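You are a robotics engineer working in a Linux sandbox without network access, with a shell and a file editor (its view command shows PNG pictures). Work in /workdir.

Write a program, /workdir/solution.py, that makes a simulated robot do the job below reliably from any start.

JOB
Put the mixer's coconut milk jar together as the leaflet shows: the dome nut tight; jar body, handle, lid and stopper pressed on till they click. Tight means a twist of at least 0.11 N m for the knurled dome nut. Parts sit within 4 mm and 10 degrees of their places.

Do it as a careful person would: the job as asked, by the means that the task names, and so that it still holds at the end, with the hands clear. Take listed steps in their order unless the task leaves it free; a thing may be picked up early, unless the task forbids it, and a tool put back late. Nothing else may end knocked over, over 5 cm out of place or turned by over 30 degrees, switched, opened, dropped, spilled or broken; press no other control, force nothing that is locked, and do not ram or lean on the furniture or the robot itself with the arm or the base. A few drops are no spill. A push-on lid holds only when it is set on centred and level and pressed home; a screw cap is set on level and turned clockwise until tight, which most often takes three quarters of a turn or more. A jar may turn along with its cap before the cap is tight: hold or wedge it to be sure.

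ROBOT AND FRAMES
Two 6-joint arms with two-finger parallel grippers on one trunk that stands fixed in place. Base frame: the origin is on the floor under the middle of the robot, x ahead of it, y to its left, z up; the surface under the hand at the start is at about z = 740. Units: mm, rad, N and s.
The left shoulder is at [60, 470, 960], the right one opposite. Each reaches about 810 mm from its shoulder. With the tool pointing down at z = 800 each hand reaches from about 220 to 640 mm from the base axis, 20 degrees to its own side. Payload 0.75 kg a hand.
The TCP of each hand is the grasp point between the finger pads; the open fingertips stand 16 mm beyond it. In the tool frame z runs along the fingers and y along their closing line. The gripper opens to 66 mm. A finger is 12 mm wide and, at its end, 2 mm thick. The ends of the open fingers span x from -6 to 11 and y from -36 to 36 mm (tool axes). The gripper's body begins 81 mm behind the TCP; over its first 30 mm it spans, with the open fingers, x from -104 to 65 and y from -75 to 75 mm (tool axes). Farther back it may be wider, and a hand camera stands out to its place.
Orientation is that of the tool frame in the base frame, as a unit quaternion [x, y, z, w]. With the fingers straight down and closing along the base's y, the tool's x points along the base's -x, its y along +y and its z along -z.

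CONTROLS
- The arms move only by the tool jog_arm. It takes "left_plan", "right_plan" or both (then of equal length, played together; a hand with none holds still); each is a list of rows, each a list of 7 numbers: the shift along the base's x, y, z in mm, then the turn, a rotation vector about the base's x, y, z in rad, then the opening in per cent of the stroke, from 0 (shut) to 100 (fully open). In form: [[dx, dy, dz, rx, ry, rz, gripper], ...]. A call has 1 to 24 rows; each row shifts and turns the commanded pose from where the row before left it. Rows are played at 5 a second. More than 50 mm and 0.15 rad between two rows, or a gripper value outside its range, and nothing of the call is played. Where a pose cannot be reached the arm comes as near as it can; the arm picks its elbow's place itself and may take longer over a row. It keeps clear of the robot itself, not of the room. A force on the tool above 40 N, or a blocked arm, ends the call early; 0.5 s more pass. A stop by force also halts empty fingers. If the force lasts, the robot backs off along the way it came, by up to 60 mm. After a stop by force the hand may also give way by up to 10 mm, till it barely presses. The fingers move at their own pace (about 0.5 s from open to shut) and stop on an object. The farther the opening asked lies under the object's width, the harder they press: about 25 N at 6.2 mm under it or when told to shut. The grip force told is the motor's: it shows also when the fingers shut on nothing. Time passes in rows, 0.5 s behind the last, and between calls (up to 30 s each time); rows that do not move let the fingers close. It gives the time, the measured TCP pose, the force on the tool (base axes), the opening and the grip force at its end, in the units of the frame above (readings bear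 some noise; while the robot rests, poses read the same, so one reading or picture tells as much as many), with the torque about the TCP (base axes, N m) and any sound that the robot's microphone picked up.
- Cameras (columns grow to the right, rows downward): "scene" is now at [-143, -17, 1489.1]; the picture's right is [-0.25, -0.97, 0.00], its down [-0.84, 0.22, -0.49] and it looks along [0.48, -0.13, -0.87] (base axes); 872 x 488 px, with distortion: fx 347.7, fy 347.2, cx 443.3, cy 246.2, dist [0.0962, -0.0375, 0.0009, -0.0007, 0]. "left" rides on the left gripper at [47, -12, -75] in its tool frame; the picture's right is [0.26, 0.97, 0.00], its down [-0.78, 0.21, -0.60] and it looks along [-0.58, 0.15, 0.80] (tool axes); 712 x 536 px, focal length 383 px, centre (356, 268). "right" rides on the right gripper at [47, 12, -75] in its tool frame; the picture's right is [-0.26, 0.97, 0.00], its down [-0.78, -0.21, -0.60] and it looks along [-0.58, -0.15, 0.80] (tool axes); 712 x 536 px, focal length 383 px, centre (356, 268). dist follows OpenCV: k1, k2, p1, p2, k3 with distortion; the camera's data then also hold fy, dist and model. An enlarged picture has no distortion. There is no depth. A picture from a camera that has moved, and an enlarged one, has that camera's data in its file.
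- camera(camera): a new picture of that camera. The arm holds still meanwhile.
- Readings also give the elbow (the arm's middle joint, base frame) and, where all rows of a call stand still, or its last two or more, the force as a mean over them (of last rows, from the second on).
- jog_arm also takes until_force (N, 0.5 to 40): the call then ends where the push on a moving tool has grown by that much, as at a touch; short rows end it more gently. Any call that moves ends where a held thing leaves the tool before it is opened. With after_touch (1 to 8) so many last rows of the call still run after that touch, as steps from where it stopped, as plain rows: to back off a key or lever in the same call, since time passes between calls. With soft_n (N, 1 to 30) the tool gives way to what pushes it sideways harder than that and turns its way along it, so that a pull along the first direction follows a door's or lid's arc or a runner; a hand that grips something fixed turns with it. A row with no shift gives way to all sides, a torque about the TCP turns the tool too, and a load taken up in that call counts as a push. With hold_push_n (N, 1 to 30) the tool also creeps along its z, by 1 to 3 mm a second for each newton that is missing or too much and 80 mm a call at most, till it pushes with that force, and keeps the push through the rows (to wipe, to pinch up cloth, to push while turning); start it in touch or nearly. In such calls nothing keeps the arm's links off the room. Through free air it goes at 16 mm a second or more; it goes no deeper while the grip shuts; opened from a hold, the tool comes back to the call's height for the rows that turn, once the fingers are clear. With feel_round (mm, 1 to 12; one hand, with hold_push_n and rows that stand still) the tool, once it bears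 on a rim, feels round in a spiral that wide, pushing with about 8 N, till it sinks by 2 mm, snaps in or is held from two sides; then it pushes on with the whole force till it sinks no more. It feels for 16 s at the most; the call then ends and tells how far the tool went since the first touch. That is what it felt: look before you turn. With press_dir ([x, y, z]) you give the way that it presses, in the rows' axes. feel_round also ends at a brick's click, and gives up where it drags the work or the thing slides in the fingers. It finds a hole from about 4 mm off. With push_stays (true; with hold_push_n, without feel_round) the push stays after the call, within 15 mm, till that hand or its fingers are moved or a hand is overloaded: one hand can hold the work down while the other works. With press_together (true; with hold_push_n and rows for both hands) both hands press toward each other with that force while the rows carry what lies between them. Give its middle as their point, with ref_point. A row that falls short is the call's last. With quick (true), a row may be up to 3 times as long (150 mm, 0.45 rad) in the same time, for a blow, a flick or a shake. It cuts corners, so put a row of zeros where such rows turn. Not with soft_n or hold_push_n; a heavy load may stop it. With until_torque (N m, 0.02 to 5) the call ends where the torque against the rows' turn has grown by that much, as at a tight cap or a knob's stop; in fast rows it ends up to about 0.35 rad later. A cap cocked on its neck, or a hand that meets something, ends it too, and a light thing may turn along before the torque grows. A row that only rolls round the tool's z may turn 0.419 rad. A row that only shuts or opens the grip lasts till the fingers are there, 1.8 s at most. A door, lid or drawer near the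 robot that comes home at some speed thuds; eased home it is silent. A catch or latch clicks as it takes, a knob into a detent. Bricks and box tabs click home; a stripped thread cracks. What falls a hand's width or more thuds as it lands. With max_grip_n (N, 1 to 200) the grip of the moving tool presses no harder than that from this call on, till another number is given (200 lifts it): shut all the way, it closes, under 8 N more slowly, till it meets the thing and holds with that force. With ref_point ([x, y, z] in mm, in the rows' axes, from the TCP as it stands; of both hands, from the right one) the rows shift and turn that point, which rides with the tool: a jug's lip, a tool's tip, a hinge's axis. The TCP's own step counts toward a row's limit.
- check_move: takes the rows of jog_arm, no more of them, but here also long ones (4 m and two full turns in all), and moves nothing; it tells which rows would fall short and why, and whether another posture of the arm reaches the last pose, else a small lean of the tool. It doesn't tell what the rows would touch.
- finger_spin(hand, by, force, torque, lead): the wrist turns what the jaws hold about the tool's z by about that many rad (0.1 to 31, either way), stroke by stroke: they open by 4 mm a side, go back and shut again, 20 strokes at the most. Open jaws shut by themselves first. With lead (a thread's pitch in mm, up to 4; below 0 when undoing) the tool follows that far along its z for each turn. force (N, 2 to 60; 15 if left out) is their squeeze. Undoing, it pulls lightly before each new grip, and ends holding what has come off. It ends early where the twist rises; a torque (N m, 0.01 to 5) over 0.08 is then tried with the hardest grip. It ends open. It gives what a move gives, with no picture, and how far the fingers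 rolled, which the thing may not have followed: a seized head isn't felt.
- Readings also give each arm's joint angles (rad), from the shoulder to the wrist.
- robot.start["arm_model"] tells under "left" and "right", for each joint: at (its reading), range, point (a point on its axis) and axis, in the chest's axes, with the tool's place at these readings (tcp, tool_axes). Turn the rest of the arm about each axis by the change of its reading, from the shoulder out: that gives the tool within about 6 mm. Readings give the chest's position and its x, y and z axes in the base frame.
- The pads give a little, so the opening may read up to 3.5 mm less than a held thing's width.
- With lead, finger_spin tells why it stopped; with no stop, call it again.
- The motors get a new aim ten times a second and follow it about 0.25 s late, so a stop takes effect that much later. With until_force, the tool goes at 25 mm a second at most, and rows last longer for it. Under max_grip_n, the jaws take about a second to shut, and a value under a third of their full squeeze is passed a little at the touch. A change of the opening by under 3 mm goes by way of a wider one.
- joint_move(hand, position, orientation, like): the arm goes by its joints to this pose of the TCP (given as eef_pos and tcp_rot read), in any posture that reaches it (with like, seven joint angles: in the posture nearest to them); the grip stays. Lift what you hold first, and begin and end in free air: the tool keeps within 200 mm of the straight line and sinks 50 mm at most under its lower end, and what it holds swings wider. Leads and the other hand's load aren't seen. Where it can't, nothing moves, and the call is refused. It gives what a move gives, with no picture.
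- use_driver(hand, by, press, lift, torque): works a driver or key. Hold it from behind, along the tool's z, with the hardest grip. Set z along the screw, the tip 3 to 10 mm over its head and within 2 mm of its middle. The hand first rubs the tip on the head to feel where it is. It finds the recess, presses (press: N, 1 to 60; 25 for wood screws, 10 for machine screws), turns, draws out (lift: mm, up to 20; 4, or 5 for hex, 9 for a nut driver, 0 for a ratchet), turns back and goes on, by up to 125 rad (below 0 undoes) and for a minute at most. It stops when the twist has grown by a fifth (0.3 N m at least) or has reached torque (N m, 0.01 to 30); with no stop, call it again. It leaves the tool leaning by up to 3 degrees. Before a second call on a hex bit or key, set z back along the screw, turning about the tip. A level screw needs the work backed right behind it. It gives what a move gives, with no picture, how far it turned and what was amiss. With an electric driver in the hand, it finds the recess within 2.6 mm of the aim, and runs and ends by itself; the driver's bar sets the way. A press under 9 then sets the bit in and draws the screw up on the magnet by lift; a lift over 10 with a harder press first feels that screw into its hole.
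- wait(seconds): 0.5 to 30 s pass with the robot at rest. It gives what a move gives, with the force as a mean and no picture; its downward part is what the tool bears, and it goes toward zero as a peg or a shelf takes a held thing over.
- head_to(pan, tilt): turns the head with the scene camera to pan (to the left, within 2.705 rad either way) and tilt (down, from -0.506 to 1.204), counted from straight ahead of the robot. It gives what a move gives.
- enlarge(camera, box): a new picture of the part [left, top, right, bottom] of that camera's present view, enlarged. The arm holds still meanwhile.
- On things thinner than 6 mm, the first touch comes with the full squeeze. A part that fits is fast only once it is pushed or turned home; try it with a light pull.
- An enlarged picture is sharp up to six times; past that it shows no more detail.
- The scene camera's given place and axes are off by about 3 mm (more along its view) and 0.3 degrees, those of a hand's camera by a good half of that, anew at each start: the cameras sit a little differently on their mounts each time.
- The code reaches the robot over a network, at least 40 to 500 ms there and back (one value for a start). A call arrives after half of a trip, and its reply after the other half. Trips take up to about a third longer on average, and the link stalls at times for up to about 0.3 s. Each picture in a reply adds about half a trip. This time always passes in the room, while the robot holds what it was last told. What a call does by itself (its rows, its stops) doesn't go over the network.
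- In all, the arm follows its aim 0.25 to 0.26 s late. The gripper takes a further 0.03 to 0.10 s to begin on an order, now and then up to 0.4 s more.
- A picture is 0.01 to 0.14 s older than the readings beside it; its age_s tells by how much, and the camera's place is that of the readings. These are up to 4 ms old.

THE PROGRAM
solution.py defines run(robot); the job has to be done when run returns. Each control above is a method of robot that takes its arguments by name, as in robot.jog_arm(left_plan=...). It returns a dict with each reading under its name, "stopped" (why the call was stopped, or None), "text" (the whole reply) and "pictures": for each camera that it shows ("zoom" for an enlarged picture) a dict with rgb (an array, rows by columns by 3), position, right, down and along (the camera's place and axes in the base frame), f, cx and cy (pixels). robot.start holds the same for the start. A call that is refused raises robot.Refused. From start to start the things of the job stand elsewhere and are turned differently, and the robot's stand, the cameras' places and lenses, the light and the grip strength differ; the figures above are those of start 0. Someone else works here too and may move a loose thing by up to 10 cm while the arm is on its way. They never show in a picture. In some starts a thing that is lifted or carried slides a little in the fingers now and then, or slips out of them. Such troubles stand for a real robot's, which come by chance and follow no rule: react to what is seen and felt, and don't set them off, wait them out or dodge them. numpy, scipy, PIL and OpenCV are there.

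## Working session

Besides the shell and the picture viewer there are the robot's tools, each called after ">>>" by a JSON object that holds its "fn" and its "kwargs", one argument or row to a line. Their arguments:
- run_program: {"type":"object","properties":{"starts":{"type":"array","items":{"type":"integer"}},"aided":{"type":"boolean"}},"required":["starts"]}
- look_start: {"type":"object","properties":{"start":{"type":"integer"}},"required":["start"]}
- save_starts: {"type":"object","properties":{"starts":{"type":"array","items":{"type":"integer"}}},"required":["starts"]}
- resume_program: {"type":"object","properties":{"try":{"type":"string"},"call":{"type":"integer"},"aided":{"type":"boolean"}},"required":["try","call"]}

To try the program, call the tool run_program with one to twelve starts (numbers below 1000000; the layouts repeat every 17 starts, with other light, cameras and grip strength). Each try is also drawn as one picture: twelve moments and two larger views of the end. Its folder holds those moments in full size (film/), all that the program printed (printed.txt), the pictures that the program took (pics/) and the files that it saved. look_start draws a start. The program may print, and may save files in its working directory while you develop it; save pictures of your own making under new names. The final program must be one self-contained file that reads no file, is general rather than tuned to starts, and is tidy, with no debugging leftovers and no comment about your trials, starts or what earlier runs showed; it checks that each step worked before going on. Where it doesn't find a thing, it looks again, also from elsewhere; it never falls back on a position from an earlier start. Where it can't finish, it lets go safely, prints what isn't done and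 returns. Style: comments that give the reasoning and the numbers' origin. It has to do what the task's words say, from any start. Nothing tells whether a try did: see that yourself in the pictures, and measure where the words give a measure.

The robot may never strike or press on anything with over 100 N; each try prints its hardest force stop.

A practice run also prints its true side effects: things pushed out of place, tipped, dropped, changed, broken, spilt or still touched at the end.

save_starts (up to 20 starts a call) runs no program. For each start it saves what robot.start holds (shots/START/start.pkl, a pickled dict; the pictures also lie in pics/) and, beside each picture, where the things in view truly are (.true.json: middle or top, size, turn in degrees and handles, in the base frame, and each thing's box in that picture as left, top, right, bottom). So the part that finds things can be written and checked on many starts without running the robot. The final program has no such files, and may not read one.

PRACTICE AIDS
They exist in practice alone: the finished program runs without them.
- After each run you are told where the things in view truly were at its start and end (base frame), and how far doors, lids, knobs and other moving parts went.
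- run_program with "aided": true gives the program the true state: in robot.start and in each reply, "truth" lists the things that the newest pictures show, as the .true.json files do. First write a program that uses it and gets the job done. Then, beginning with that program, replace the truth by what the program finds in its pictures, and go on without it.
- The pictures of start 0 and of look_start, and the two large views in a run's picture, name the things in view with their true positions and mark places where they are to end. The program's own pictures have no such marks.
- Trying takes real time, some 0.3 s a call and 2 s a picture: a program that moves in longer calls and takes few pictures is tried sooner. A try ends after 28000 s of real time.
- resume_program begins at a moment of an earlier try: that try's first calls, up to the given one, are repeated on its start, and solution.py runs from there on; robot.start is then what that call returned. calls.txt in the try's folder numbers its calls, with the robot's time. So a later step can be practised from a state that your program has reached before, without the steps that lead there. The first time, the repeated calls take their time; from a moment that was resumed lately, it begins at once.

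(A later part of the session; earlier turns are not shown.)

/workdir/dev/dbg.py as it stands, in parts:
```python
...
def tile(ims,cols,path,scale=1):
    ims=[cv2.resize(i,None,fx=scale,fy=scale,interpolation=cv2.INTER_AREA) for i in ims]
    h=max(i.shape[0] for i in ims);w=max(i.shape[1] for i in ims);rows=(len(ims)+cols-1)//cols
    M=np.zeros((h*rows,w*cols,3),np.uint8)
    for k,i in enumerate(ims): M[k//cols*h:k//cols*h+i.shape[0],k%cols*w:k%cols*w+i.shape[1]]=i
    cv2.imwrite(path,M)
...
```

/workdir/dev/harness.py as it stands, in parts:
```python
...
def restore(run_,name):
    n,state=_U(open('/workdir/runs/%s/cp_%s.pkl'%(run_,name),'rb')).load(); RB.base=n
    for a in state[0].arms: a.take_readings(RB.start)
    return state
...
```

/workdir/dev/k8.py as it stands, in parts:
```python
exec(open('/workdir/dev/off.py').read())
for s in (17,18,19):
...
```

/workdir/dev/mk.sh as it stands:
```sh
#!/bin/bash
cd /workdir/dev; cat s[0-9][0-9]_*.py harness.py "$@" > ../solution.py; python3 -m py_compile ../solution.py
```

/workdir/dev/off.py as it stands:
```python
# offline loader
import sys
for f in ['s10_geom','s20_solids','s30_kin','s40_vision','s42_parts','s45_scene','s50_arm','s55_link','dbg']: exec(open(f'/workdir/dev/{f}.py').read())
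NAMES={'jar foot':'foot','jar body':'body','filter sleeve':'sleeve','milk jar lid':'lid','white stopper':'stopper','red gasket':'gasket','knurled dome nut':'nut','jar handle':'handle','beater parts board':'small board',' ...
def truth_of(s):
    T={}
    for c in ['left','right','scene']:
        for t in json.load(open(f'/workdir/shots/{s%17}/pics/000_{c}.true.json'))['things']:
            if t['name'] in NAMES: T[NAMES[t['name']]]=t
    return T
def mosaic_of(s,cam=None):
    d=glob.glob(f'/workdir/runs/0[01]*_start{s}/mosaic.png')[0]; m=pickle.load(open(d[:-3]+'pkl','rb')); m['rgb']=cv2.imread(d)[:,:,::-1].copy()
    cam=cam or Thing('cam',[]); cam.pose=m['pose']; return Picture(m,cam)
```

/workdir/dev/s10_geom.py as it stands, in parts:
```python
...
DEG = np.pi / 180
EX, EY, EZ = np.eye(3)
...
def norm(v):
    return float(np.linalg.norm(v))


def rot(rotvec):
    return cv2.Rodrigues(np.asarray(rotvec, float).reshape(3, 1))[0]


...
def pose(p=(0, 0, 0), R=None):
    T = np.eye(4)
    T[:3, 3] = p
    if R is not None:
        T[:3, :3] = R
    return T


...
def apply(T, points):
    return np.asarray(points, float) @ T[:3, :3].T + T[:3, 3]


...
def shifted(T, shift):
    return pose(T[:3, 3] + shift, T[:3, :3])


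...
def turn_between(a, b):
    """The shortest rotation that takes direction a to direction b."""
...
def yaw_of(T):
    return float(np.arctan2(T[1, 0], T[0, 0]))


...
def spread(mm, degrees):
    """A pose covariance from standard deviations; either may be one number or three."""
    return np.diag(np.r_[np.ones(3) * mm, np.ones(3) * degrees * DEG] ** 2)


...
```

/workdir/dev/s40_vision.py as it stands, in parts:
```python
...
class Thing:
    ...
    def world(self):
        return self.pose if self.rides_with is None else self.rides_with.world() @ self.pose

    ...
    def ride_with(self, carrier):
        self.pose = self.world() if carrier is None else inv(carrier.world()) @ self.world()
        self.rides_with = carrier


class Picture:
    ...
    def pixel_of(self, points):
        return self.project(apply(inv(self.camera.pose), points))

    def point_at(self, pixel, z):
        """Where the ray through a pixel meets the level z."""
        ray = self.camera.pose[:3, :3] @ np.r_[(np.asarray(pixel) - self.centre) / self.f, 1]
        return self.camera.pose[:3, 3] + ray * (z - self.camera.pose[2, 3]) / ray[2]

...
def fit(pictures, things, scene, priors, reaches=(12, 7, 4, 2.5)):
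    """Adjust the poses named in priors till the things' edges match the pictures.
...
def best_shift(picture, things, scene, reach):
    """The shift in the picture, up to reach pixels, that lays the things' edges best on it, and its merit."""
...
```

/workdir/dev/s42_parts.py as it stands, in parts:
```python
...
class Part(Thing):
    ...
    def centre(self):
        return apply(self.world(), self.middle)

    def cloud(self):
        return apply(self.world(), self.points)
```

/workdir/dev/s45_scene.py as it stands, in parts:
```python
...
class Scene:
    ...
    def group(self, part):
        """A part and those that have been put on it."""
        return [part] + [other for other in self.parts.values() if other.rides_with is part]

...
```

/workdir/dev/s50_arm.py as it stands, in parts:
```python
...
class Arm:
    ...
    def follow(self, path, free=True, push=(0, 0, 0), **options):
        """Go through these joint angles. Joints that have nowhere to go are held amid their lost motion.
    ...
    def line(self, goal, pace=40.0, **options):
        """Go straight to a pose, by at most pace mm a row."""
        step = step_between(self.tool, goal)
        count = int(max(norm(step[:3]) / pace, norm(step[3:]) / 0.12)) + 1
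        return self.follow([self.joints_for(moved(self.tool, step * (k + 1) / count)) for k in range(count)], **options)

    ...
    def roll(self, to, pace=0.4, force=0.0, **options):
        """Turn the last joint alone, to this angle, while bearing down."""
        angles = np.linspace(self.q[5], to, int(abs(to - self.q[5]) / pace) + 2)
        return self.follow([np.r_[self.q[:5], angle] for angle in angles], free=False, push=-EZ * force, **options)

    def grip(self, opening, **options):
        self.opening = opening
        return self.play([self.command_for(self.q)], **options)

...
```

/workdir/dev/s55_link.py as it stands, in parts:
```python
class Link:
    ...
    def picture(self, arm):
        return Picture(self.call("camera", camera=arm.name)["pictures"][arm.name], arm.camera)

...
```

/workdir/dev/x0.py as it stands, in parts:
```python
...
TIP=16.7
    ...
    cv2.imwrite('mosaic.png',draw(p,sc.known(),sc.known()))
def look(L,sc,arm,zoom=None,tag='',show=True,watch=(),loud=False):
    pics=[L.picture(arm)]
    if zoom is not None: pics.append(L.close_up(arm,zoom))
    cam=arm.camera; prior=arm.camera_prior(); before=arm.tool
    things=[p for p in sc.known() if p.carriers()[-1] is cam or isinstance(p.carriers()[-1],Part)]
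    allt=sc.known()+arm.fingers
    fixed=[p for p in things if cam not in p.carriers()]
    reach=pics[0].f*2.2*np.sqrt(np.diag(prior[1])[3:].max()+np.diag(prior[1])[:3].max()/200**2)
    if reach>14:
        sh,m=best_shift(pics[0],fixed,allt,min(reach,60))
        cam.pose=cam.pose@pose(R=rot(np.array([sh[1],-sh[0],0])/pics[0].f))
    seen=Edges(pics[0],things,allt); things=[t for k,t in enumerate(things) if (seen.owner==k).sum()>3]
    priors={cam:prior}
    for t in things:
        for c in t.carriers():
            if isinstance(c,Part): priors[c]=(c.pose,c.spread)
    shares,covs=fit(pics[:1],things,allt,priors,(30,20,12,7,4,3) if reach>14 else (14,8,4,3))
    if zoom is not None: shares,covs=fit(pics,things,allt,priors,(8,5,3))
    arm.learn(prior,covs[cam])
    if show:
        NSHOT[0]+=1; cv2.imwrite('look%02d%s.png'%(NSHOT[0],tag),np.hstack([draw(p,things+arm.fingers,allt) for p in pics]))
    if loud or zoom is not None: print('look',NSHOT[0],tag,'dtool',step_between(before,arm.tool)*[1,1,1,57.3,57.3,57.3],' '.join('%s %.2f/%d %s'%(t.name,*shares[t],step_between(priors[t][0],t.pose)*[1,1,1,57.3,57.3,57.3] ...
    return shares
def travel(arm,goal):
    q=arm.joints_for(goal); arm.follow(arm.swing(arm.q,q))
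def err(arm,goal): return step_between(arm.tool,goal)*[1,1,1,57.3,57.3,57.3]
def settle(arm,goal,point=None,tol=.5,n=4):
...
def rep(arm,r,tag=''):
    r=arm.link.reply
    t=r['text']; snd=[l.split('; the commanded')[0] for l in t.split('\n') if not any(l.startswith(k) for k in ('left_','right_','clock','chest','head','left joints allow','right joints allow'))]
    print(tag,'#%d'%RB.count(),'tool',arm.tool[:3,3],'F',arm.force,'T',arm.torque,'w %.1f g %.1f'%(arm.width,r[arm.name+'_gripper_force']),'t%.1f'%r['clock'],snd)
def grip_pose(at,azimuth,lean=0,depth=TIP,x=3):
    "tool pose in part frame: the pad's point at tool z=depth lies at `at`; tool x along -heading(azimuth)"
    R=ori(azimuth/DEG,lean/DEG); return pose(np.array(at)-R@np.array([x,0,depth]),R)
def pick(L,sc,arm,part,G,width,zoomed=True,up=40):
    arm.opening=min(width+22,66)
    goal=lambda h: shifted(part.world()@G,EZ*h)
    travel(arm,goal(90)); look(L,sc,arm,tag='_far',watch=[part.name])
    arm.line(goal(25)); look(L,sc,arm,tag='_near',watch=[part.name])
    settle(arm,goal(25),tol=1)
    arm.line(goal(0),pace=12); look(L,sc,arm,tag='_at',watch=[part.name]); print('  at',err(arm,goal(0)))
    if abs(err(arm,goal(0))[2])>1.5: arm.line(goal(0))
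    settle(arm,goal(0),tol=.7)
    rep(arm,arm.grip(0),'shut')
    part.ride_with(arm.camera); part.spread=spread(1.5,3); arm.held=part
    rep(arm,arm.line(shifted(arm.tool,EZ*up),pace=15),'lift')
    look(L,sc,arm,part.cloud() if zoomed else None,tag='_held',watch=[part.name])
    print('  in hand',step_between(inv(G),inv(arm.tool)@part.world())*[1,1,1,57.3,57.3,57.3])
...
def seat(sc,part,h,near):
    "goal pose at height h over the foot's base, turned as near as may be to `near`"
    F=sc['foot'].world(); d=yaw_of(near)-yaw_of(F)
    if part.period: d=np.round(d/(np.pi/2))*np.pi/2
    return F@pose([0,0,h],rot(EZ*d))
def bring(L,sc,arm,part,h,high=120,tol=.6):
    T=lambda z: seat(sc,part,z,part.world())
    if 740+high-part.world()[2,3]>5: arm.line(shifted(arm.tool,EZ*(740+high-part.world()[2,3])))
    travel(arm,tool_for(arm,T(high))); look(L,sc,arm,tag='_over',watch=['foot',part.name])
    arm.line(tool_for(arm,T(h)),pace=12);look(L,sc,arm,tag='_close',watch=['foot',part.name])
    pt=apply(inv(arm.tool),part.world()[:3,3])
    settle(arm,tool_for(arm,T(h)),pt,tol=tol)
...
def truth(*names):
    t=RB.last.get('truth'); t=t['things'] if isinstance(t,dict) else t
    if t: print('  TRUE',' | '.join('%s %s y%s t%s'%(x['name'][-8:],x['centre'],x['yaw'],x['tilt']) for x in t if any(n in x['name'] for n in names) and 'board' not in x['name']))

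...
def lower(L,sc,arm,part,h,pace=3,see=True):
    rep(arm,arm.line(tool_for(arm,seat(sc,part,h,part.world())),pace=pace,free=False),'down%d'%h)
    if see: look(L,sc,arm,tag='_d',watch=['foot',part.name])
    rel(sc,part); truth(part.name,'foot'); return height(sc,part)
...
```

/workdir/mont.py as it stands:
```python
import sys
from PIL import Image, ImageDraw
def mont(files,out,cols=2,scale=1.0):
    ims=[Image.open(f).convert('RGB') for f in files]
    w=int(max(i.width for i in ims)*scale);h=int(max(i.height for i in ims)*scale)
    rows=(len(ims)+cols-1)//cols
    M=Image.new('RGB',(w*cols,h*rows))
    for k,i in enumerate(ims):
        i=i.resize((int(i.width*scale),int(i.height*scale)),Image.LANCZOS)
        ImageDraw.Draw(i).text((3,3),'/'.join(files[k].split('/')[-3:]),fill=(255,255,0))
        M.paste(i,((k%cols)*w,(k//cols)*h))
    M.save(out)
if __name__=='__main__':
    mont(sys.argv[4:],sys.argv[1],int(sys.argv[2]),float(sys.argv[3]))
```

```bash
cd /workdir/dev && cat > e13.py <<'E'
def main(rb):
    L,sc=restore('022_start17','two'); arm=L.arms[0]; foot=sc['foot']; part=sc['nut']
    arm.line(shifted(arm.tool,EZ*20)); look(L,sc,arm,loud=True,watch=['foot'])
    pick(L,sc,arm,part,grip_pose([0,0,2.5],150*DEG-yaw_of(part.pose),x=0.5),24.4); truth('nut'); bring(L,sc,arm,part,86)
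    for h in (76,70):
        lower(L,sc,arm,part,h)
    for k in range(9):
        q=arm.q[5]; done=arm.roll(2.8,force=2,until_torque=.25); rep(arm,None,'roll %.2f'%(arm.q[5]-q)); L.picture(arm); truth('nut','foot')
        if not done: break
        arm.follow([arm.q],free=False); arm.grip(38); arm.roll(-2.8)
        if arm.held: part.pose=seat(sc,part,72,part.world()); part.rides_with=None; part.ride_with(foot); arm.held=None; part.spread=spread((.3,.3,1),.5)
        look(L,sc,arm,tag='_o',watch=['foot',part.name]); 
        R=turn_between(arm.tool[:3,2],-EZ)@arm.tool[:3,:3]; goal=pose(apply(foot.world(),[0,0,max(72-k*.9,67)+3.5])-R@[0.5,0,TIP],R); e=err(arm,goal); print('  regrip',e,'nut',part.pose[:3,3],'yaw',yaw_of(foot.pose)/DEG)
        if abs(e[2])>2: arm.line(goal)
        settle(arm,goal,tol=1.0,n=2); arm.grip(0)
    look(L,sc,arm,part.cloud(),tag='_end',watch=['foot',part.name]); print(arm.q)
    print([t for t in RB.last['truth'] if 'nut' in t['name']] if isinstance(RB.last['truth'],list) else RB.last['truth'].keys())
E
./mk.sh x0.py e13.py
```

```text
(no output)
```

>>> {"fn": "resume_program", "kwargs": {
  "try": "022_start17",
  "call": 127,
  "aided": true
}}

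```text
start 17: the program ran to its end; ended at 239 s after 49 calls; force stops 0; side effects: none; picture: runs/023_start17/film.png
truly, at the start (base frame, mm): jar foot middle [456.0, -72.0, 779.0], turned -103.0 degrees; black seal bush middle [328.0, -251.0, 763.0], turned -86.0 degrees; four-armed beater middle [337.0, -380.0, 763.0], turned -86.0 degrees; brass spacer middle [393.0, -246.0, 763.0], turned -86.0 degrees; two-armed beater middle [417.0, -375.0, 763.0], turned -86.0 degrees; red gasket middle [503.0, -368.0, 756.0], turned -108.0 degrees; filter sleeve middle [534.0, 298.0, 801.0], turned 103.0 degrees; knurled dome nut middle [282.0, -247.0, 762.0], turned -24.0 degrees; jar body middle [520.0, 152.0, 804.0], turned -97.0 degrees; jar handle middle [355.0, -30.0, 755.0], turned -164.0 degrees; milk jar lid middle [392.0, 292.0, 767.0], turned -97.0 degrees; white stopper middle [473.0, -250.0, 768.0], turned -171.0 degrees; beater parts board middle [433.0, -319.0, 753.0], turned -86.0 degrees; jar parts board middle [458.0, 216.0, 788.0], turned -97.0 degrees
truly, at the end (base frame, mm): jar foot middle [453.0, -76.0, 779.0], turned -102.0 degrees; black seal bush middle [453.0, -76.0, 778.0], turned -85.0 degrees; four-armed beater middle [453.0, -76.0, 787.0], turned -109.0 degrees; brass spacer middle [452.0, -76.0, 795.0], turned -94.0 degrees; two-armed beater middle [453.0, -76.0, 803.0], turned -107.0 degrees; red gasket middle [502.0, -368.0, 756.0], turned -108.0 degrees; filter sleeve middle [534.0, 298.0, 801.0], turned 103.0 degrees; knurled dome nut middle [479.0, -63.0, 782.0], turned 93.0 degrees; jar body middle [520.0, 152.0, 804.0], turned -97.0 degrees; jar handle middle [355.0, -30.0, 755.0], turned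 -164.0 degrees; milk jar lid middle [392.0, 292.0, 767.0], turned -97.0 degrees; white stopper middle [472.0, -251.0, 768.0], turned -171.0 degrees; beater parts board middle [432.0, -319.0, 753.0], turned -86.0 degrees; jar parts board middle [458.0, 216.0, 788.0], turned -97.0 degrees; jar leaflet middle [782.0, -4.0, 873.0], turned -101.0 degrees
ok 1  dtool [ 0.15 -0.16  0.04 -0.02 -0.03 -0.  ] foot 0.82/160 [-0.9  -1.24 -0.   -0.    0.    0.47]
  settle 1 [-0.22  0.53 -1.1 ] [ 0.05 -0.68 -0.21]
  at [-0.02  2.79 -0.48 -0.25 -0.28  0.08]
  settle 3 [-0.32  0.13  0.12] [-0.91 -0.14  0.18]
shut #141 tool [ 273.11 -239.94  771.22] F [-0.1 -0.9  0.9] T [ 0.    0.   -0.04] w 23.6 g 29.0 t182.5 []
lift #142 tool [ 273.41 -239.41  811.41] F [-0.9 -0.9 -3.8] T [ 0.04 -0.01  0.04] w 23.6 g 29.1 t183.8 []
look 5 _held dtool [-0.02  0.05  0.12 -0.    0.02 -0.01] nut 0.09/160 [ 0.56 -0.41  0.08 -0.11 -0.62 -0.46]
  in hand [ 0.14  1.04  0.31  0.01  0.72 -0.31]
  TRUE dome nut [282.0, -245.0, 803.0] y-24.0 t1
  settle 1 [0.12 0.57 3.72] [-0.45  0.3   0.24]
down76 #151 tool [449.96 -68.21 836.41] F [ -8.8 -10.2   1.1] T [ 0.08 -0.03  0.04] w 23.6 g 29.5 t194.1 []
  rel [-0.85 -0.84 76.07] tilt [ 0.02 -0.21] yaw 0.0
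  TRUE jar foot [453.0, -75.0, 779.0] y-102.0 t0 | dome nut [461.0, -78.0, 828.0] y-23.0 t1
down70 #153 tool [450.63 -67.43 835.31] F [-1.6 -1.8 10.5] T [-0.09  0.18  0.07] w 22.5 g 29.0 t196.2 []
  rel [-0.74 -1.05 74.81] tilt [-0.8   0.31] yaw -0.0
  TRUE jar foot [453.0, -75.0, 779.0] y-102.0 t0 | dome nut [463.0, -79.0, 828.0] y-11.0 t2
roll 4.66 #156 tool [451.12 -68.47 835.39] F [-5.8 -7.2  4.6] T [ 0.08 -0.05  0.06] w 22.5 g 28.7 t206.5 []
  TRUE jar foot [453.0, -75.0, 779.0] y-102.0 t0 | dome nut [460.0, -66.0, 828.0] y82.0 t2
  regrip [-2.41 -2.38 -6.86  0.58 -0.68  0.  ] nut [ 0.    0.   71.99] yaw 78.81912300937555
  settle 0 [-0.52  0.12 -2.18] [ 0.03 -0.14  0.27]
roll 5.58 #165 tool [448.63 -69.36 834.06] F [2.5 0.3 8.1] T [-0.07  0.01  0.09] w 0.3 g 20.6 t227.1 []
  TRUE jar foot [453.0, -75.0, 779.0] y-102.0 t0 | dome nut [479.0, -62.0, 782.0] y92.0 t86
  regrip [-0.15 -3.38 -4.53 -0.75 -0.42  0.  ] nut [-0.    0.   72.02] yaw 79.87116855298727
  settle 0 [ 0.02 -0.5  -0.49] [-0.36 -0.02  0.55]
roll 0.00 #173 tool [449.34 -68.28 834.26] F [4.1 4.2 0.3] T [-0.07  0.03 -0.04] w 0.0 g 22.6 t238.0 ['stopped in row 2 (right hand): the held thing left the tool']
  TRUE jar foot [453.0, -76.0, 779.0] y-102.0 t0 | dome nut [479.0, -63.0, 782.0] y93.0 t86
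look 12 _end dtool [ 0.19  0.16  0.09 -0.01 -0.    0.07] foot 0.57/182 [ 0.12 -0.59 -0.   -0.    0.    0.14] nut 0.22/21 [ 0.   -0.02 -0.08  0.01 -0.    0.  ]
[ 0.79  0.87  0.95 -0.03  1.32 -2.77]
[{'name': 'knurled dome nut', 'centre': [479.0, -63.0, 782.0], 'size': [25.0, 25.0, 20.0], 'yaw': 93.0, 'tilt': 86, 'foot_top_z': [765.0, 799.0]}]
```

```bash
cd /workdir/runs/023_start17 && ls look* && python3 /workdir/mont.py /workdir/pics/m.png 2 0.9 look02_far.png look03_near.png look04_at.png look07_close.png && cp look05_held.png /workdir/pics/h.png
```

```text
look01.png
look02_far.png
look03_near.png
look04_at.png
look05_held.png
look06_over.png
look07_close.png
look08_d.png
look09_d.png
look10_o.png
look11_o.png
look12_end.png
```

View /workdir/pics/m.png

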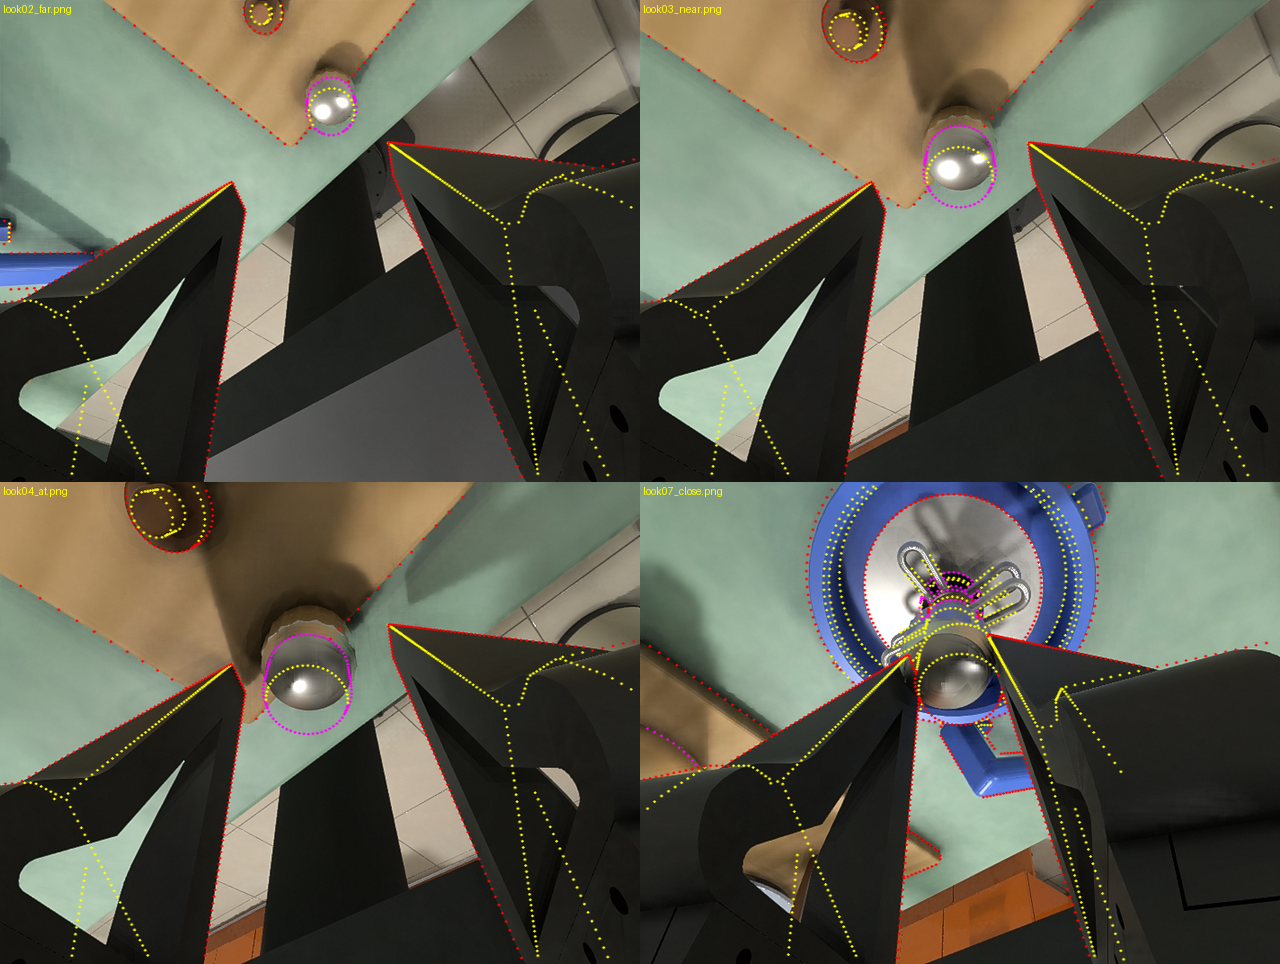

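```bash
cd /workdir/dev && python3 - <<'E'
s=open('x0.py').read()
s=s.replace("def look(L,sc,arm,zoom=None,tag='',show=True,watch=(),loud=False):","def look(L,sc,arm,zoom=None,tag='',show=True,watch=(),loud=False,seek=None):")
s=s.replace("""    if zoom is not None: shares,covs=fit(pics,things,allt,priors,(8,5,3))
""","""    if seek is not None:
        pic=pics[-1]; c=seek.centre(); sh,m=best_shift(pic,sc.group(seek),allt,14*pic.f/norm(c-cam.pose[:3,3]))
        d=pic.point_at(pic.pixel_of(c)+sh,c[2])-c; print('  seek',d,m); seek.pose=shifted(seek.pose,d); priors[seek]=(seek.pose,seek.spread)
    if zoom is not None or seek is not None: shares,covs=fit(pics,things,allt,priors,(8,5,3))
""")
s=s.replace("travel(arm,goal(90)); look(L,sc,arm,tag='_far',watch=[part.name])","travel(arm,goal(90)); look(L,sc,arm,tag='_far',watch=[part.name],seek=part,loud=True)")
s=s.replace("arm.line(goal(25)); look(L,sc,arm,tag='_near',watch=[part.name])","arm.line(goal(25)); look(L,sc,arm,tag='_near',watch=[part.name],loud=True)")
open('x0.py','w').write(s)
E
./mk.sh x0.py e13.py
```

```text
(no output)
```

>>> {"fn": "resume_program", "kwargs": {
  "try": "022_start17",
  "call": 127,
  "aided": true
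}}

```text
start 17: the program ran to its end; ended at 402 s after 117 calls; force stops 0; side effects: mj nut is still touched; picture: runs/024_start17/film.png
truly, at the start (base frame, mm): jar foot middle [456.0, -72.0, 779.0], turned -103.0 degrees; black seal bush middle [328.0, -251.0, 763.0], turned -86.0 degrees; four-armed beater middle [337.0, -380.0, 763.0], turned -86.0 degrees; brass spacer middle [393.0, -246.0, 763.0], turned -86.0 degrees; two-armed beater middle [417.0, -375.0, 763.0], turned -86.0 degrees; red gasket middle [503.0, -368.0, 756.0], turned -108.0 degrees; filter sleeve middle [534.0, 298.0, 801.0], turned 103.0 degrees; knurled dome nut middle [282.0, -247.0, 762.0], turned -24.0 degrees; jar body middle [520.0, 152.0, 804.0], turned -97.0 degrees; jar handle middle [355.0, -30.0, 755.0], turned -164.0 degrees; milk jar lid middle [392.0, 292.0, 767.0], turned -97.0 degrees; white stopper middle [473.0, -250.0, 768.0], turned -171.0 degrees; beater parts board middle [433.0, -319.0, 753.0], turned -86.0 degrees; jar parts board middle [458.0, 216.0, 788.0], turned -97.0 degrees
truly, at the end (base frame, mm): jar foot middle [445.0, -80.0, 779.0], turned -9.0 degrees; black seal bush middle [445.0, -80.0, 778.0], turned 7.0 degrees; four-armed beater middle [445.0, -80.0, 787.0], turned -8.0 degrees; brass spacer middle [445.0, -80.0, 795.0], turned 7.0 degrees; two-armed beater middle [445.0, -80.0, 803.0], turned -11.0 degrees; red gasket middle [502.0, -368.0, 756.0], turned -108.0 degrees; filter sleeve middle [534.0, 298.0, 801.0], turned 103.0 degrees; knurled dome nut middle [445.0, -80.0, 817.0], turned 46.0 degrees; jar body middle [520.0, 152.0, 804.0], turned -97.0 degrees; jar handle middle [355.0, -27.0,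 755.0], turned -157.0 degrees; milk jar lid middle [392.0, 292.0, 767.0], turned -97.0 degrees; white stopper middle [472.0, -251.0, 768.0], turned -171.0 degrees; beater parts board middle [432.0, -319.0, 753.0], turned -86.0 degrees; jar parts board middle [458.0, 216.0, 788.0], turned -97.0 degrees; jar leaflet middle [782.0, -4.0, 873.0], turned -101.0 degrees
11  0.  ] nut [ 0.19 -0.07 70.7 ] yaw 80.09748537472683
  settle 1 [ 0.08 -0.17  0.94] [-0.7   0.53 -0.12]
roll 5.58 #184 tool [447.81 -69.06 828.31] F [-3.6 -4.3  3.8] T [-0.05 -0.24  0.12] w 22.9 g 28.6 t273.3 []
  TRUE jar foot [452.0, -76.0, 779.0] y-102.0 t0 | dome nut [452.0, -76.0, 819.0] y-175.0 t0
  regrip [ 1.01 -1.07  0.64 -1.41  0.27  0.  ] nut [ 0.24 -0.13 70.  ] yaw 79.05948053245018
  settle 1 [-0.53 -0.36  0.33] [-1.18  0.58  0.04]
roll 5.59 #193 tool [447.17 -69.96 827.09] F [-5.5 -5.1  3. ] T [ 0.  -0.4  0.1] w 22.6 g 29.2 t296.0 []
  TRUE jar foot [451.0, -76.0, 779.0] y-102.0 t0 | dome nut [451.0, -76.0, 819.0] y-137.0 t0
  regrip [ 0.99 -0.96  0.91 -1.39  0.15  0.  ] nut [ 0.27 -0.2  69.23] yaw 79.28085841874339
  settle 1 [-1.09  0.31  1.42] [-0.93  0.77  0.03]
roll 5.60 #203 tool [447.58 -70.36 825.75] F [-0.6 -1.3  3.6] T [ 0.   -0.37  0.1 ] w 22.5 g 28.8 t320.3 []
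  TRUE jar foot [452.0, -76.0, 779.0] y-102.0 t0 | dome nut [452.0, -76.0, 818.0] y-96.0 t0
  regrip [ 1.6  -2.11  1.26 -1.28 -0.16 -0.  ] nut [ 0.31 -0.26 68.49] yaw 80.57102248243297
  settle 1 [-0.05 -1.15  0.97] [-0.94  0.27 -0.16]
roll 5.59 #213 tool [442.74 -72.08 825.12] F [-5.4 -5.3  3.6] T [ 0.13 -0.14  0.21] w 22.5 g 29.0 t343.9 []
  TRUE jar foot [447.0, -78.0, 779.0] y-121.0 t0 | dome nut [447.0, -78.0, 817.0] y-52.0 t0
  regrip [ 2.52  0.4   1.4   0.06 -0.8   0.  ] nut [ 0.31 -0.3  68.05] yaw 79.91411740079973
  settle 1 [-0.99 -1.2   0.97] [-0.36  0.14 -0.1 ]
roll 5.59 #223 tool [441.05 -68.09 824.88] F [4.4 5.6 5.5] T [ 0.11 -0.05  0.25] w 22.5 g 29.2 t366.6 []
  TRUE jar foot [444.0, -75.0, 779.0] y-60.0 t0 | dome nut [444.0, -75.0, 817.0] y-3.0 t0
  regrip [ 4.02 -2.23  3.45 -0.03 -0.85  0.  ] nut [ 0.32 -0.31 67.96] yaw 81.41235209224597
  settle 1 [-0.88 -1.75 -2.47] [-0.3   0.47 -0.1 ]
roll 5.59 #234 tool [442.79 -68.96 829.28] F [-4.9 -5.3  5.1] T [-0.04 -0.17  0.25] w 22.5 g 29.6 t389.0 []
  TRUE jar foot [444.0, -80.0, 779.0] y-9.0 t0 | dome nut [444.0, -80.0, 817.0] y46.0 t0
  regrip [ 0.64 -3.93 -1.21 -0.12  0.1   0.  ] nut [ 0.3  -0.33 67.89] yaw 81.32588961881594
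  settle 1 [ 1.41  1.32 -0.12] [ 0.64 -0.48  0.02]
look 19 _end dtool [0.23 0.13 0.92 0.08 0.03 0.05] foot 0.76/191 [-0.88 -1.16 -0.01 -0.   -0.    1.82] nut 0.44/185 [-0.   -0.01 -0.75  0.02  0.11  0.  ]
[ 0.8   0.86  0.99 -0.03  1.32 -2.8 ]
[{'name': 'knurled dome nut', 'centre': [445.0, -80.0, 817.0], 'size': [25.0, 25.0, 20.0], 'yaw': 46.0, 'tilt': 0, 'foot_top_z': [807.0, 827.0]}]
```

```bash
cd /workdir/dev && grep -E "^roll" ../runs/024_start17/printed.txt | cut -c1-150; cat > e14.py <<'E'
def main(rb):
    L,sc=restore('022_start17','two'); arm=L.arms[0]; foot=sc['foot']; part=sc['nut']
    arm.line(shifted(arm.tool,EZ*20)); look(L,sc,arm,loud=True,watch=['foot'])
    pick(L,sc,arm,part,grip_pose([0,0,2.5],150*DEG-yaw_of(part.pose),x=0.5),24.4); truth('nut'); bring(L,sc,arm,part,86)
    for h in (76,70):
        lower(L,sc,arm,part,h)
    for k in range(7):
        q=arm.q[5]; done=arm.roll(2.8,force=2 if k<5 else 10,until_torque=.25); rep(arm,None,'roll %.2f'%(arm.q[5]-q)); L.picture(arm); truth('nut','foot')
        if not done: break
        arm.follow([arm.q],free=False); arm.grip(38); arm.roll(-2.8)
        if arm.held: part.pose=seat(sc,part,72,part.world()); part.rides_with=None; part.ride_with(foot); arm.held=None; part.spread=spread((.3,.3,1),.5)
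        look(L,sc,arm,tag='_o',watch=['foot',part.name]); 
        R=turn_between(arm.tool[:3,2],-EZ)@arm.tool[:3,:3]; goal=pose(apply(foot.world(),[0,0,max(72-k*.9,67)+3.5])-R@[0.5,0,TIP],R); e=err(arm,goal)
        if abs(e[2])>2: arm.line(goal)
        settle(arm,goal,tol=1.0,n=2); arm.grip(0)
    for f in (10,10,10,15,15,20,20,28,28,28):
        done=arm.roll(arm.q[5]+.12,pace=.04,force=f); rep(arm,None,'more %d q%.3f'%(f,arm.q[5])); L.picture(arm); truth('nut','foot')
E
./mk.sh x0.py e14.py
```

```text
roll 4.67 #156 tool [447.79 -70.57 830.86] F [-5.3 -3.3  3.5] T [ 0.12 -0.3   0.09] w 23.7 g 29.1 t208.4 []
roll 5.59 #165 tool [448.16 -69.4  829.71] F [5. 5. 6.] T [ 0.01 -0.08  0.08] w 24.0 g 28.8 t229.6 []
roll 5.58 #175 tool [447.92 -70.   830.62] F [-5.1 -4.   2.6] T [ 0.08 -0.22  0.08] w 24.0 g 29.1 t252.8 []
roll 5.58 #184 tool [447.81 -69.06 828.31] F [-3.6 -4.3  3.8] T [-0.05 -0.24  0.12] w 22.9 g 28.6 t273.3 []
roll 5.59 #193 tool [447.17 -69.96 827.09] F [-5.5 -5.1  3. ] T [ 0.  -0.4  0.1] w 22.6 g 29.2 t296.0 []
roll 5.60 #203 tool [447.58 -70.36 825.75] F [-0.6 -1.3  3.6] T [ 0.   -0.37  0.1 ] w 22.5 g 28.8 t320.3 []
roll 5.59 #213 tool [442.74 -72.08 825.12] F [-5.4 -5.3  3.6] T [ 0.13 -0.14  0.21] w 22.5 g 29.0 t343.9 []
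roll 5.59 #223 tool [441.05 -68.09 824.88] F [4.4 5.6 5.5] T [ 0.11 -0.05  0.25] w 22.5 g 29.2 t366.6 []
roll 5.59 #234 tool [442.79 -68.96 829.28] F [-4.9 -5.3  5.1] T [-0.04 -0.17  0.25] w 22.5 g 29.6 t389.0 []
```

>>> {"fn": "resume_program", "kwargs": {
  "try": "022_start17",
  "call": 127,
  "aided": true
}}

```text
start 17: the program ran to its end; ended at 379 s after 119 calls; force stops 0; side effects: mj beater low is still touched; mj nut is still touched; picture: runs/025_start17/film.png
truly, at the start (base frame, mm): jar foot middle [456.0, -72.0, 779.0], turned -103.0 degrees; black seal bush middle [328.0, -251.0, 763.0], turned -86.0 degrees; four-armed beater middle [337.0, -380.0, 763.0], turned -86.0 degrees; brass spacer middle [393.0, -246.0, 763.0], turned -86.0 degrees; two-armed beater middle [417.0, -375.0, 763.0], turned -86.0 degrees; red gasket middle [503.0, -368.0, 756.0], turned -108.0 degrees; filter sleeve middle [534.0, 298.0, 801.0], turned 103.0 degrees; knurled dome nut middle [282.0, -247.0, 762.0], turned -24.0 degrees; jar body middle [520.0, 152.0, 804.0], turned -97.0 degrees; jar handle middle [355.0, -30.0, 755.0], turned -164.0 degrees; milk jar lid middle [392.0, 292.0, 767.0], turned -97.0 degrees; white stopper middle [473.0, -250.0, 768.0], turned -171.0 degrees; beater parts board middle [433.0, -319.0, 753.0], turned -86.0 degrees; jar parts board middle [458.0, 216.0, 788.0], turned -97.0 degrees
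truly, at the end (base frame, mm): jar foot middle [431.0, -75.0, 779.0], turned -119.0 degrees; black seal bush middle [431.0, -75.0, 778.0], turned -103.0 degrees; four-armed beater middle [431.0, -75.0, 787.0], turned -119.0 degrees; two-armed beater middle [431.0, -75.0, 803.0], turned -120.0 degrees; red gasket middle [502.0, -368.0, 756.0], turned -108.0 degrees; filter sleeve middle [534.0, 298.0, 801.0], turned 103.0 degrees; knurled dome nut middle [431.0, -75.0, 817.0], turned -75.0 degrees; jar body middle [520.0, 152.0, 804.0], turned -97.0 degrees; jar handle middle [355.0, -30.0, 755.0], turned -164.0 degrees; milk jar lid middle [392.0, 292.0, 767.0], turned -97.0 degrees; white stopper middle [472.0, -251.0, 768.0], turned -171.0 degrees; beater parts board middle [432.0, -319.0, 753.0], turned -86.0 degrees; jar parts board middle [458.0, 216.0, 788.0], turned -97.0 degrees; jar leaflet middle [782.0, -4.0, 873.0], turned -101.0 degrees
3 []
  TRUE jar foot [450.0, -73.0, 779.0] y-106.0 t0 | dome nut [450.0, -73.0, 818.0] y-92.0 t0
  settle 1 [ 0.29 -0.16 -1.09] [ 1.25 -0.81 -0.02]
roll 5.59 #218 tool [444.54 -64.71 827.17] F [ 3.5  1.3 12. ] T [ 0.04 -0.07  0.3 ] w 23.0 g 29.4 t345.0 []
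  TRUE jar foot [447.0, -74.0, 779.0] y-109.0 t0 | dome nut [447.0, -74.0, 817.0] y-49.0 t0
  settle 1 [-0.26  0.64 -1.33] [0.6  0.26 0.56]
more 10 q-2.669 #227 tool [445.71 -68.97 828.34] F [ 4.1  3.6 14.3] T [0.   0.04 0.32] w 23.1 g 28.8 t358.0 []
  TRUE jar foot [446.0, -76.0, 779.0] y-109.0 t0 | dome nut [446.0, -76.0, 817.0] y-53.0 t0
more 10 q-2.557 #229 tool [446.53 -69.46 827.67] F [ 5.3  3.9 14.2] T [-0.04  0.13  0.32] w 22.7 g 28.9 t360.3 []
  TRUE jar foot [446.0, -76.0, 779.0] y-110.0 t0 | dome nut [446.0, -76.0, 817.0] y-54.0 t0
more 10 q-2.443 #231 tool [447.54 -69.65 827.71] F [ 2.2  0.6 14.5] T [-0.1   0.12  0.22] w 22.7 g 29.3 t362.6 []
  TRUE jar foot [446.0, -76.0, 779.0] y-110.0 t0 | dome nut [446.0, -76.0, 817.0] y-55.0 t0
more 15 q-2.339 #233 tool [448.46 -70.45 827.25] F [ 6.8  3.1 19.7] T [-0.16  0.24  0.44] w 22.5 g 28.9 t364.9 []
  TRUE jar foot [446.0, -76.0, 779.0] y-110.0 t0 | dome nut [446.0, -76.0, 817.0] y-59.0 t0
more 15 q-2.238 #235 tool [448.27 -70.96 827.08] F [ 5.3  3.3 20.4] T [-0.07  0.17  0.53] w 22.5 g 29.1 t367.2 []
  TRUE jar foot [445.0, -76.0, 779.0] y-112.0 t0 | dome nut [445.0, -76.0, 817.0] y-64.0 t0
more 20 q-2.138 #237 tool [447.48 -70.98 827.02] F [ 1.3  0.  24.4] T [0.16 0.1  0.52] w 22.5 g 28.9 t369.5 []
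  TRUE jar foot [445.0, -75.0, 779.0] y-115.0 t0 | dome nut [445.0, -75.0, 817.0] y-69.0 t0
more 20 q-2.032 #239 tool [447.79 -72.08 825.93] F [ 5.2  3.4 22.4] T [-0.07  0.22  0.39] w 21.6 g 29.0 t371.9 []
  TRUE jar foot [445.0, -75.0, 779.0] y-115.0 t0 | dome nut [445.0, -75.0, 817.0] y-70.0 t0
more 28 q-1.923 #241 tool [447.47 -75.67 817.44] F [ 7.5  6.2 26.5] T [0.04 0.33 0.32] w 18.5 g 28.7 t374.1 []
  TRUE jar foot [440.0, -76.0, 779.0] y-116.0 t0 | dome nut [440.0, -76.0, 817.0] y-71.0 t0
more 28 q-1.838 #243 tool [447.35 -81.66 804.58] F [2.1 2.5 3.5] T [-0.02 -0.05 -0.09] w 0.0 g 22.5 t376.5 ['stopped in row 5 (right hand): the held thing left the tool']
  TRUE jar foot [430.0, -75.0, 779.0] y-119.0 t0 | dome nut [430.0, -75.0, 817.0] y-76.0 t0
more 28 q-1.649 #245 tool [448.83 -81.8  804.67] F [-2.9 -0.9 12.8] T [0.29 0.08 0.2 ] w 0.0 g 22.9 t378.8 []
  TRUE jar foot [430.0, -75.0, 779.0] y-119.0 t0 | dome nut [431.0, -75.0, 817.0] y-75.0 t0
```

```bash
cd /workdir/runs; grep -E -A1 "^(roll|more)" 025_start17/printed.txt | cut -c1-200
```

```text
roll 4.68 #160 tool [447.58 -70.55 829.79] F [1.3 1.6 4.1] T [-0.02 -0.12  0.06] w 23.9 g 29.1 t211.9 []
  TRUE jar foot [452.0, -76.0, 779.0] y-102.0 t0 | dome nut [452.0, -76.0, 822.0] y71.0 t0
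--
roll 5.59 #170 tool [447.13 -70.45 832.98] F [-3.2 -3.8  2.5] T [ 0.09 -0.01  0.08] w 23.6 g 29.0 t234.8 []
  TRUE jar foot [451.0, -77.0, 779.0] y-102.0 t0 | dome nut [451.0, -77.0, 821.0] y112.0 t0
--
roll 5.58 #180 tool [447.92 -68.67 833.75] F [4.7 4.1 6.6] T [-0.03  0.05  0.06] w 24.2 g 29.1 t258.6 []
  TRUE jar foot [452.0, -75.0, 779.0] y-102.0 t0 | dome nut [452.0, -75.0, 820.0] y152.0 t0
--
roll 5.58 #189 tool [448.28 -65.27 829.52] F [-2.  -1.2  5.8] T [ 0.11 -0.25  0.1 ] w 23.4 g 29.1 t281.4 []
  TRUE jar foot [452.0, -73.0, 779.0] y-105.0 t0 | dome nut [452.0, -73.0, 819.0] y-171.0 t0
--
roll 5.60 #199 tool [448.16 -64.84 829.55] F [-0.9 -3.1  3.5] T [-0.01 -0.26  0.1 ] w 23.5 g 29.2 t303.0 []
  TRUE jar foot [451.0, -72.0, 779.0] y-106.0 t0 | dome nut [451.0, -72.0, 819.0] y-131.0 t0
--
roll 5.59 #209 tool [446.71 -66.86 826.71] F [-3.2 -4.4 10.2] T [ 0.2  -0.14  0.06] w 22.6 g 28.4 t324.3 []
  TRUE jar foot [450.0, -73.0, 779.0] y-106.0 t0 | dome nut [450.0, -73.0, 818.0] y-92.0 t0
--
roll 5.59 #218 tool [444.54 -64.71 827.17] F [ 3.5  1.3 12. ] T [ 0.04 -0.07  0.3 ] w 23.0 g 29.4 t345.0 []
  TRUE jar foot [447.0, -74.0, 779.0] y-109.0 t0 | dome nut [447.0, -74.0, 817.0] y-49.0 t0
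--
more 10 q-2.669 #227 tool [445.71 -68.97 828.34] F [ 4.1  3.6 14.3] T [0.   0.04 0.32] w 23.1 g 28.8 t358.0 []
  TRUE jar foot [446.0, -76.0, 779.0] y-109.0 t0 | dome nut [446.0, -76.0, 817.0] y-53.0 t0
more 10 q-2.557 #229 tool [446.53 -69.46 827.67] F [ 5.3  3.9 14.2] T [-0.04  0.13  0.32] w 22.7 g 28.9 t360.3 []
  TRUE jar foot [446.0, -76.0, 779.0] y-110.0 t0 | dome nut [446.0, -76.0, 817.0] y-54.0 t0
more 10 q-2.443 #231 tool [447.54 -69.65 827.71] F [ 2.2  0.6 14.5] T [-0.1   0.12  0.22] w 22.7 g 29.3 t362.6 []
  TRUE jar foot [446.0, -76.0, 779.0] y-110.0 t0 | dome nut [446.0, -76.0, 817.0] y-55.0 t0
more 15 q-2.339 #233 tool [448.46 -70.45 827.25] F [ 6.8  3.1 19.7] T [-0.16  0.24  0.44] w 22.5 g 28.9 t364.9 []
  TRUE jar foot [446.0, -76.0, 779.0] y-110.0 t0 | dome nut [446.0, -76.0, 817.0] y-59.0 t0
more 15 q-2.238 #235 tool [448.27 -70.96 827.08] F [ 5.3  3.3 20.4] T [-0.07  0.17  0.53] w 22.5 g 29.1 t367.2 []
  TRUE jar foot [445.0, -76.0, 779.0] y-112.0 t0 | dome nut [445.0, -76.0, 817.0] y-64.0 t0
more 20 q-2.138 #237 tool [447.48 -70.98 827.02] F [ 1.3  0.  24.4] T [0.16 0.1  0.52] w 22.5 g 28.9 t369.5 []
  TRUE jar foot [445.0, -75.0, 779.0] y-115.0 t0 | dome nut [445.0, -75.0, 817.0] y-69.0 t0
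more 20 q-2.032 #239 tool [447.79 -72.08 825.93] F [ 5.2  3.4 22.4] T [-0.07  0.22  0.39] w 21.6 g 29.0 t371.9 []
  TRUE jar foot [445.0, -75.0, 779.0] y-115.0 t0 | dome nut [445.0, -75.0, 817.0] y-70.0 t0
more 28 q-1.923 #241 tool [447.47 -75.67 817.44] F [ 7.5  6.2 26.5] T [0.04 0.33 0.32] w 18.5 g 28.7 t374.1 []
  TRUE jar foot [440.0, -76.0, 779.0] y-116.0 t0 | dome nut [440.0, -76.0, 817.0] y-71.0 t0
more 28 q-1.838 #243 tool [447.35 -81.66 804.58] F [2.1 2.5 3.5] T [-0.02 -0.05 -0.09] w 0.0 g 22.5 t376.5 ['stopped in row 5 (right hand): the held thing left the tool']
  TRUE jar foot [430.0, -75.0, 779.0] y-119.0 t0 | dome nut [430.0, -75.0, 817.0] y-76.0 t0
more 28 q-1.649 #245 tool [448.83 -81.8  804.67] F [-2.9 -0.9 12.8] T [0.29 0.08 0.2 ] w 0.0 g 22.9 t378.8 []
  TRUE jar foot [430.0, -75.0, 779.0] y-119.0 t0 | dome nut [431.0, -75.0, 817.0] y-75.0 t0
```

```bash
cd /workdir/dev && cat > top.py <<'E'
exec(open('/workdir/dev/off.py').read())
ims=[]
S=.42
def P(x,y): return (int((470-y)*S),int((760-x)*S))
for s in range(17):
    T=truth_of(s); im=np.full((int(600*S),int(1080*S),3),255,np.uint8)
    for side in (1,-1):
        for r,c in ((550,(200,200,255)),(620,(225,225,225))): cv2.circle(im,P(60,-470*side),int(r*S),c,1,cv2.LINE_AA)
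    for n,t in T.items():
        c=np.array(t['centre']); R=rot(EZ*t['yaw']*DEG)
        if 'board' in n:
            h=(120,150) if 'small' in n else (135,150)
            cv2.polylines(im,[np.array([P(*(c+R@[a*h[0],b*h[1],0])[:2]) for a,b in((1,1),(1,-1),(-1,-1),(-1,1))])],True,(0,120,180),1,cv2.LINE_AA)
            if 'large' in n: cv2.circle(im,P(*(c+R@[57.6,-85.4,0])[:2]),int(14*S),(0,60,120),-1)
        elif n=='leaflet':
            for d in (-61,61): cv2.line(im,P(*(c+R@[-210,d,0])[:2]),P(*(c+R@[210,d,0])[:2]),(120,120,120),1)
        else:
            r={'foot':55,'body':58,'sleeve':37,'lid':61,'gasket':46,'handle':40,'stopper':19,'nut':12,'four-armed beater':30,'two-armed beater':30}.get(n,11)
            col={'foot':(255,0,0),'handle':(200,0,200),'gasket':(0,0,255),'nut':(0,150,0),'stopper':(0,160,200)}.get(n,(0,0,0))
            cv2.circle(im,P(*c[:2]),int(r*S),col,1,cv2.LINE_AA); cv2.putText(im,n[:2]+(str(t['tilt']) if t['tilt']>3 else ''),P(c[0]-8,c[1]+18),0,.33,col)
    cv2.putText(im,'L%d'%s,(3,14),0,.5,(0,0,0)); cv2.rectangle(im,(0,0),(im.shape[1]-1,im.shape[0]-1),(0,0,0)); cv2.line(im,P(225,470),P(225,-610),(0,200,0)); cv2.drawMarker(im,P(300,0),(0,0,0),markerSize=6)
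    ims.append(im)
tile(ims,4,'/workdir/pics/top.png')
E
python3 top.py
```

```text
(no output)
```

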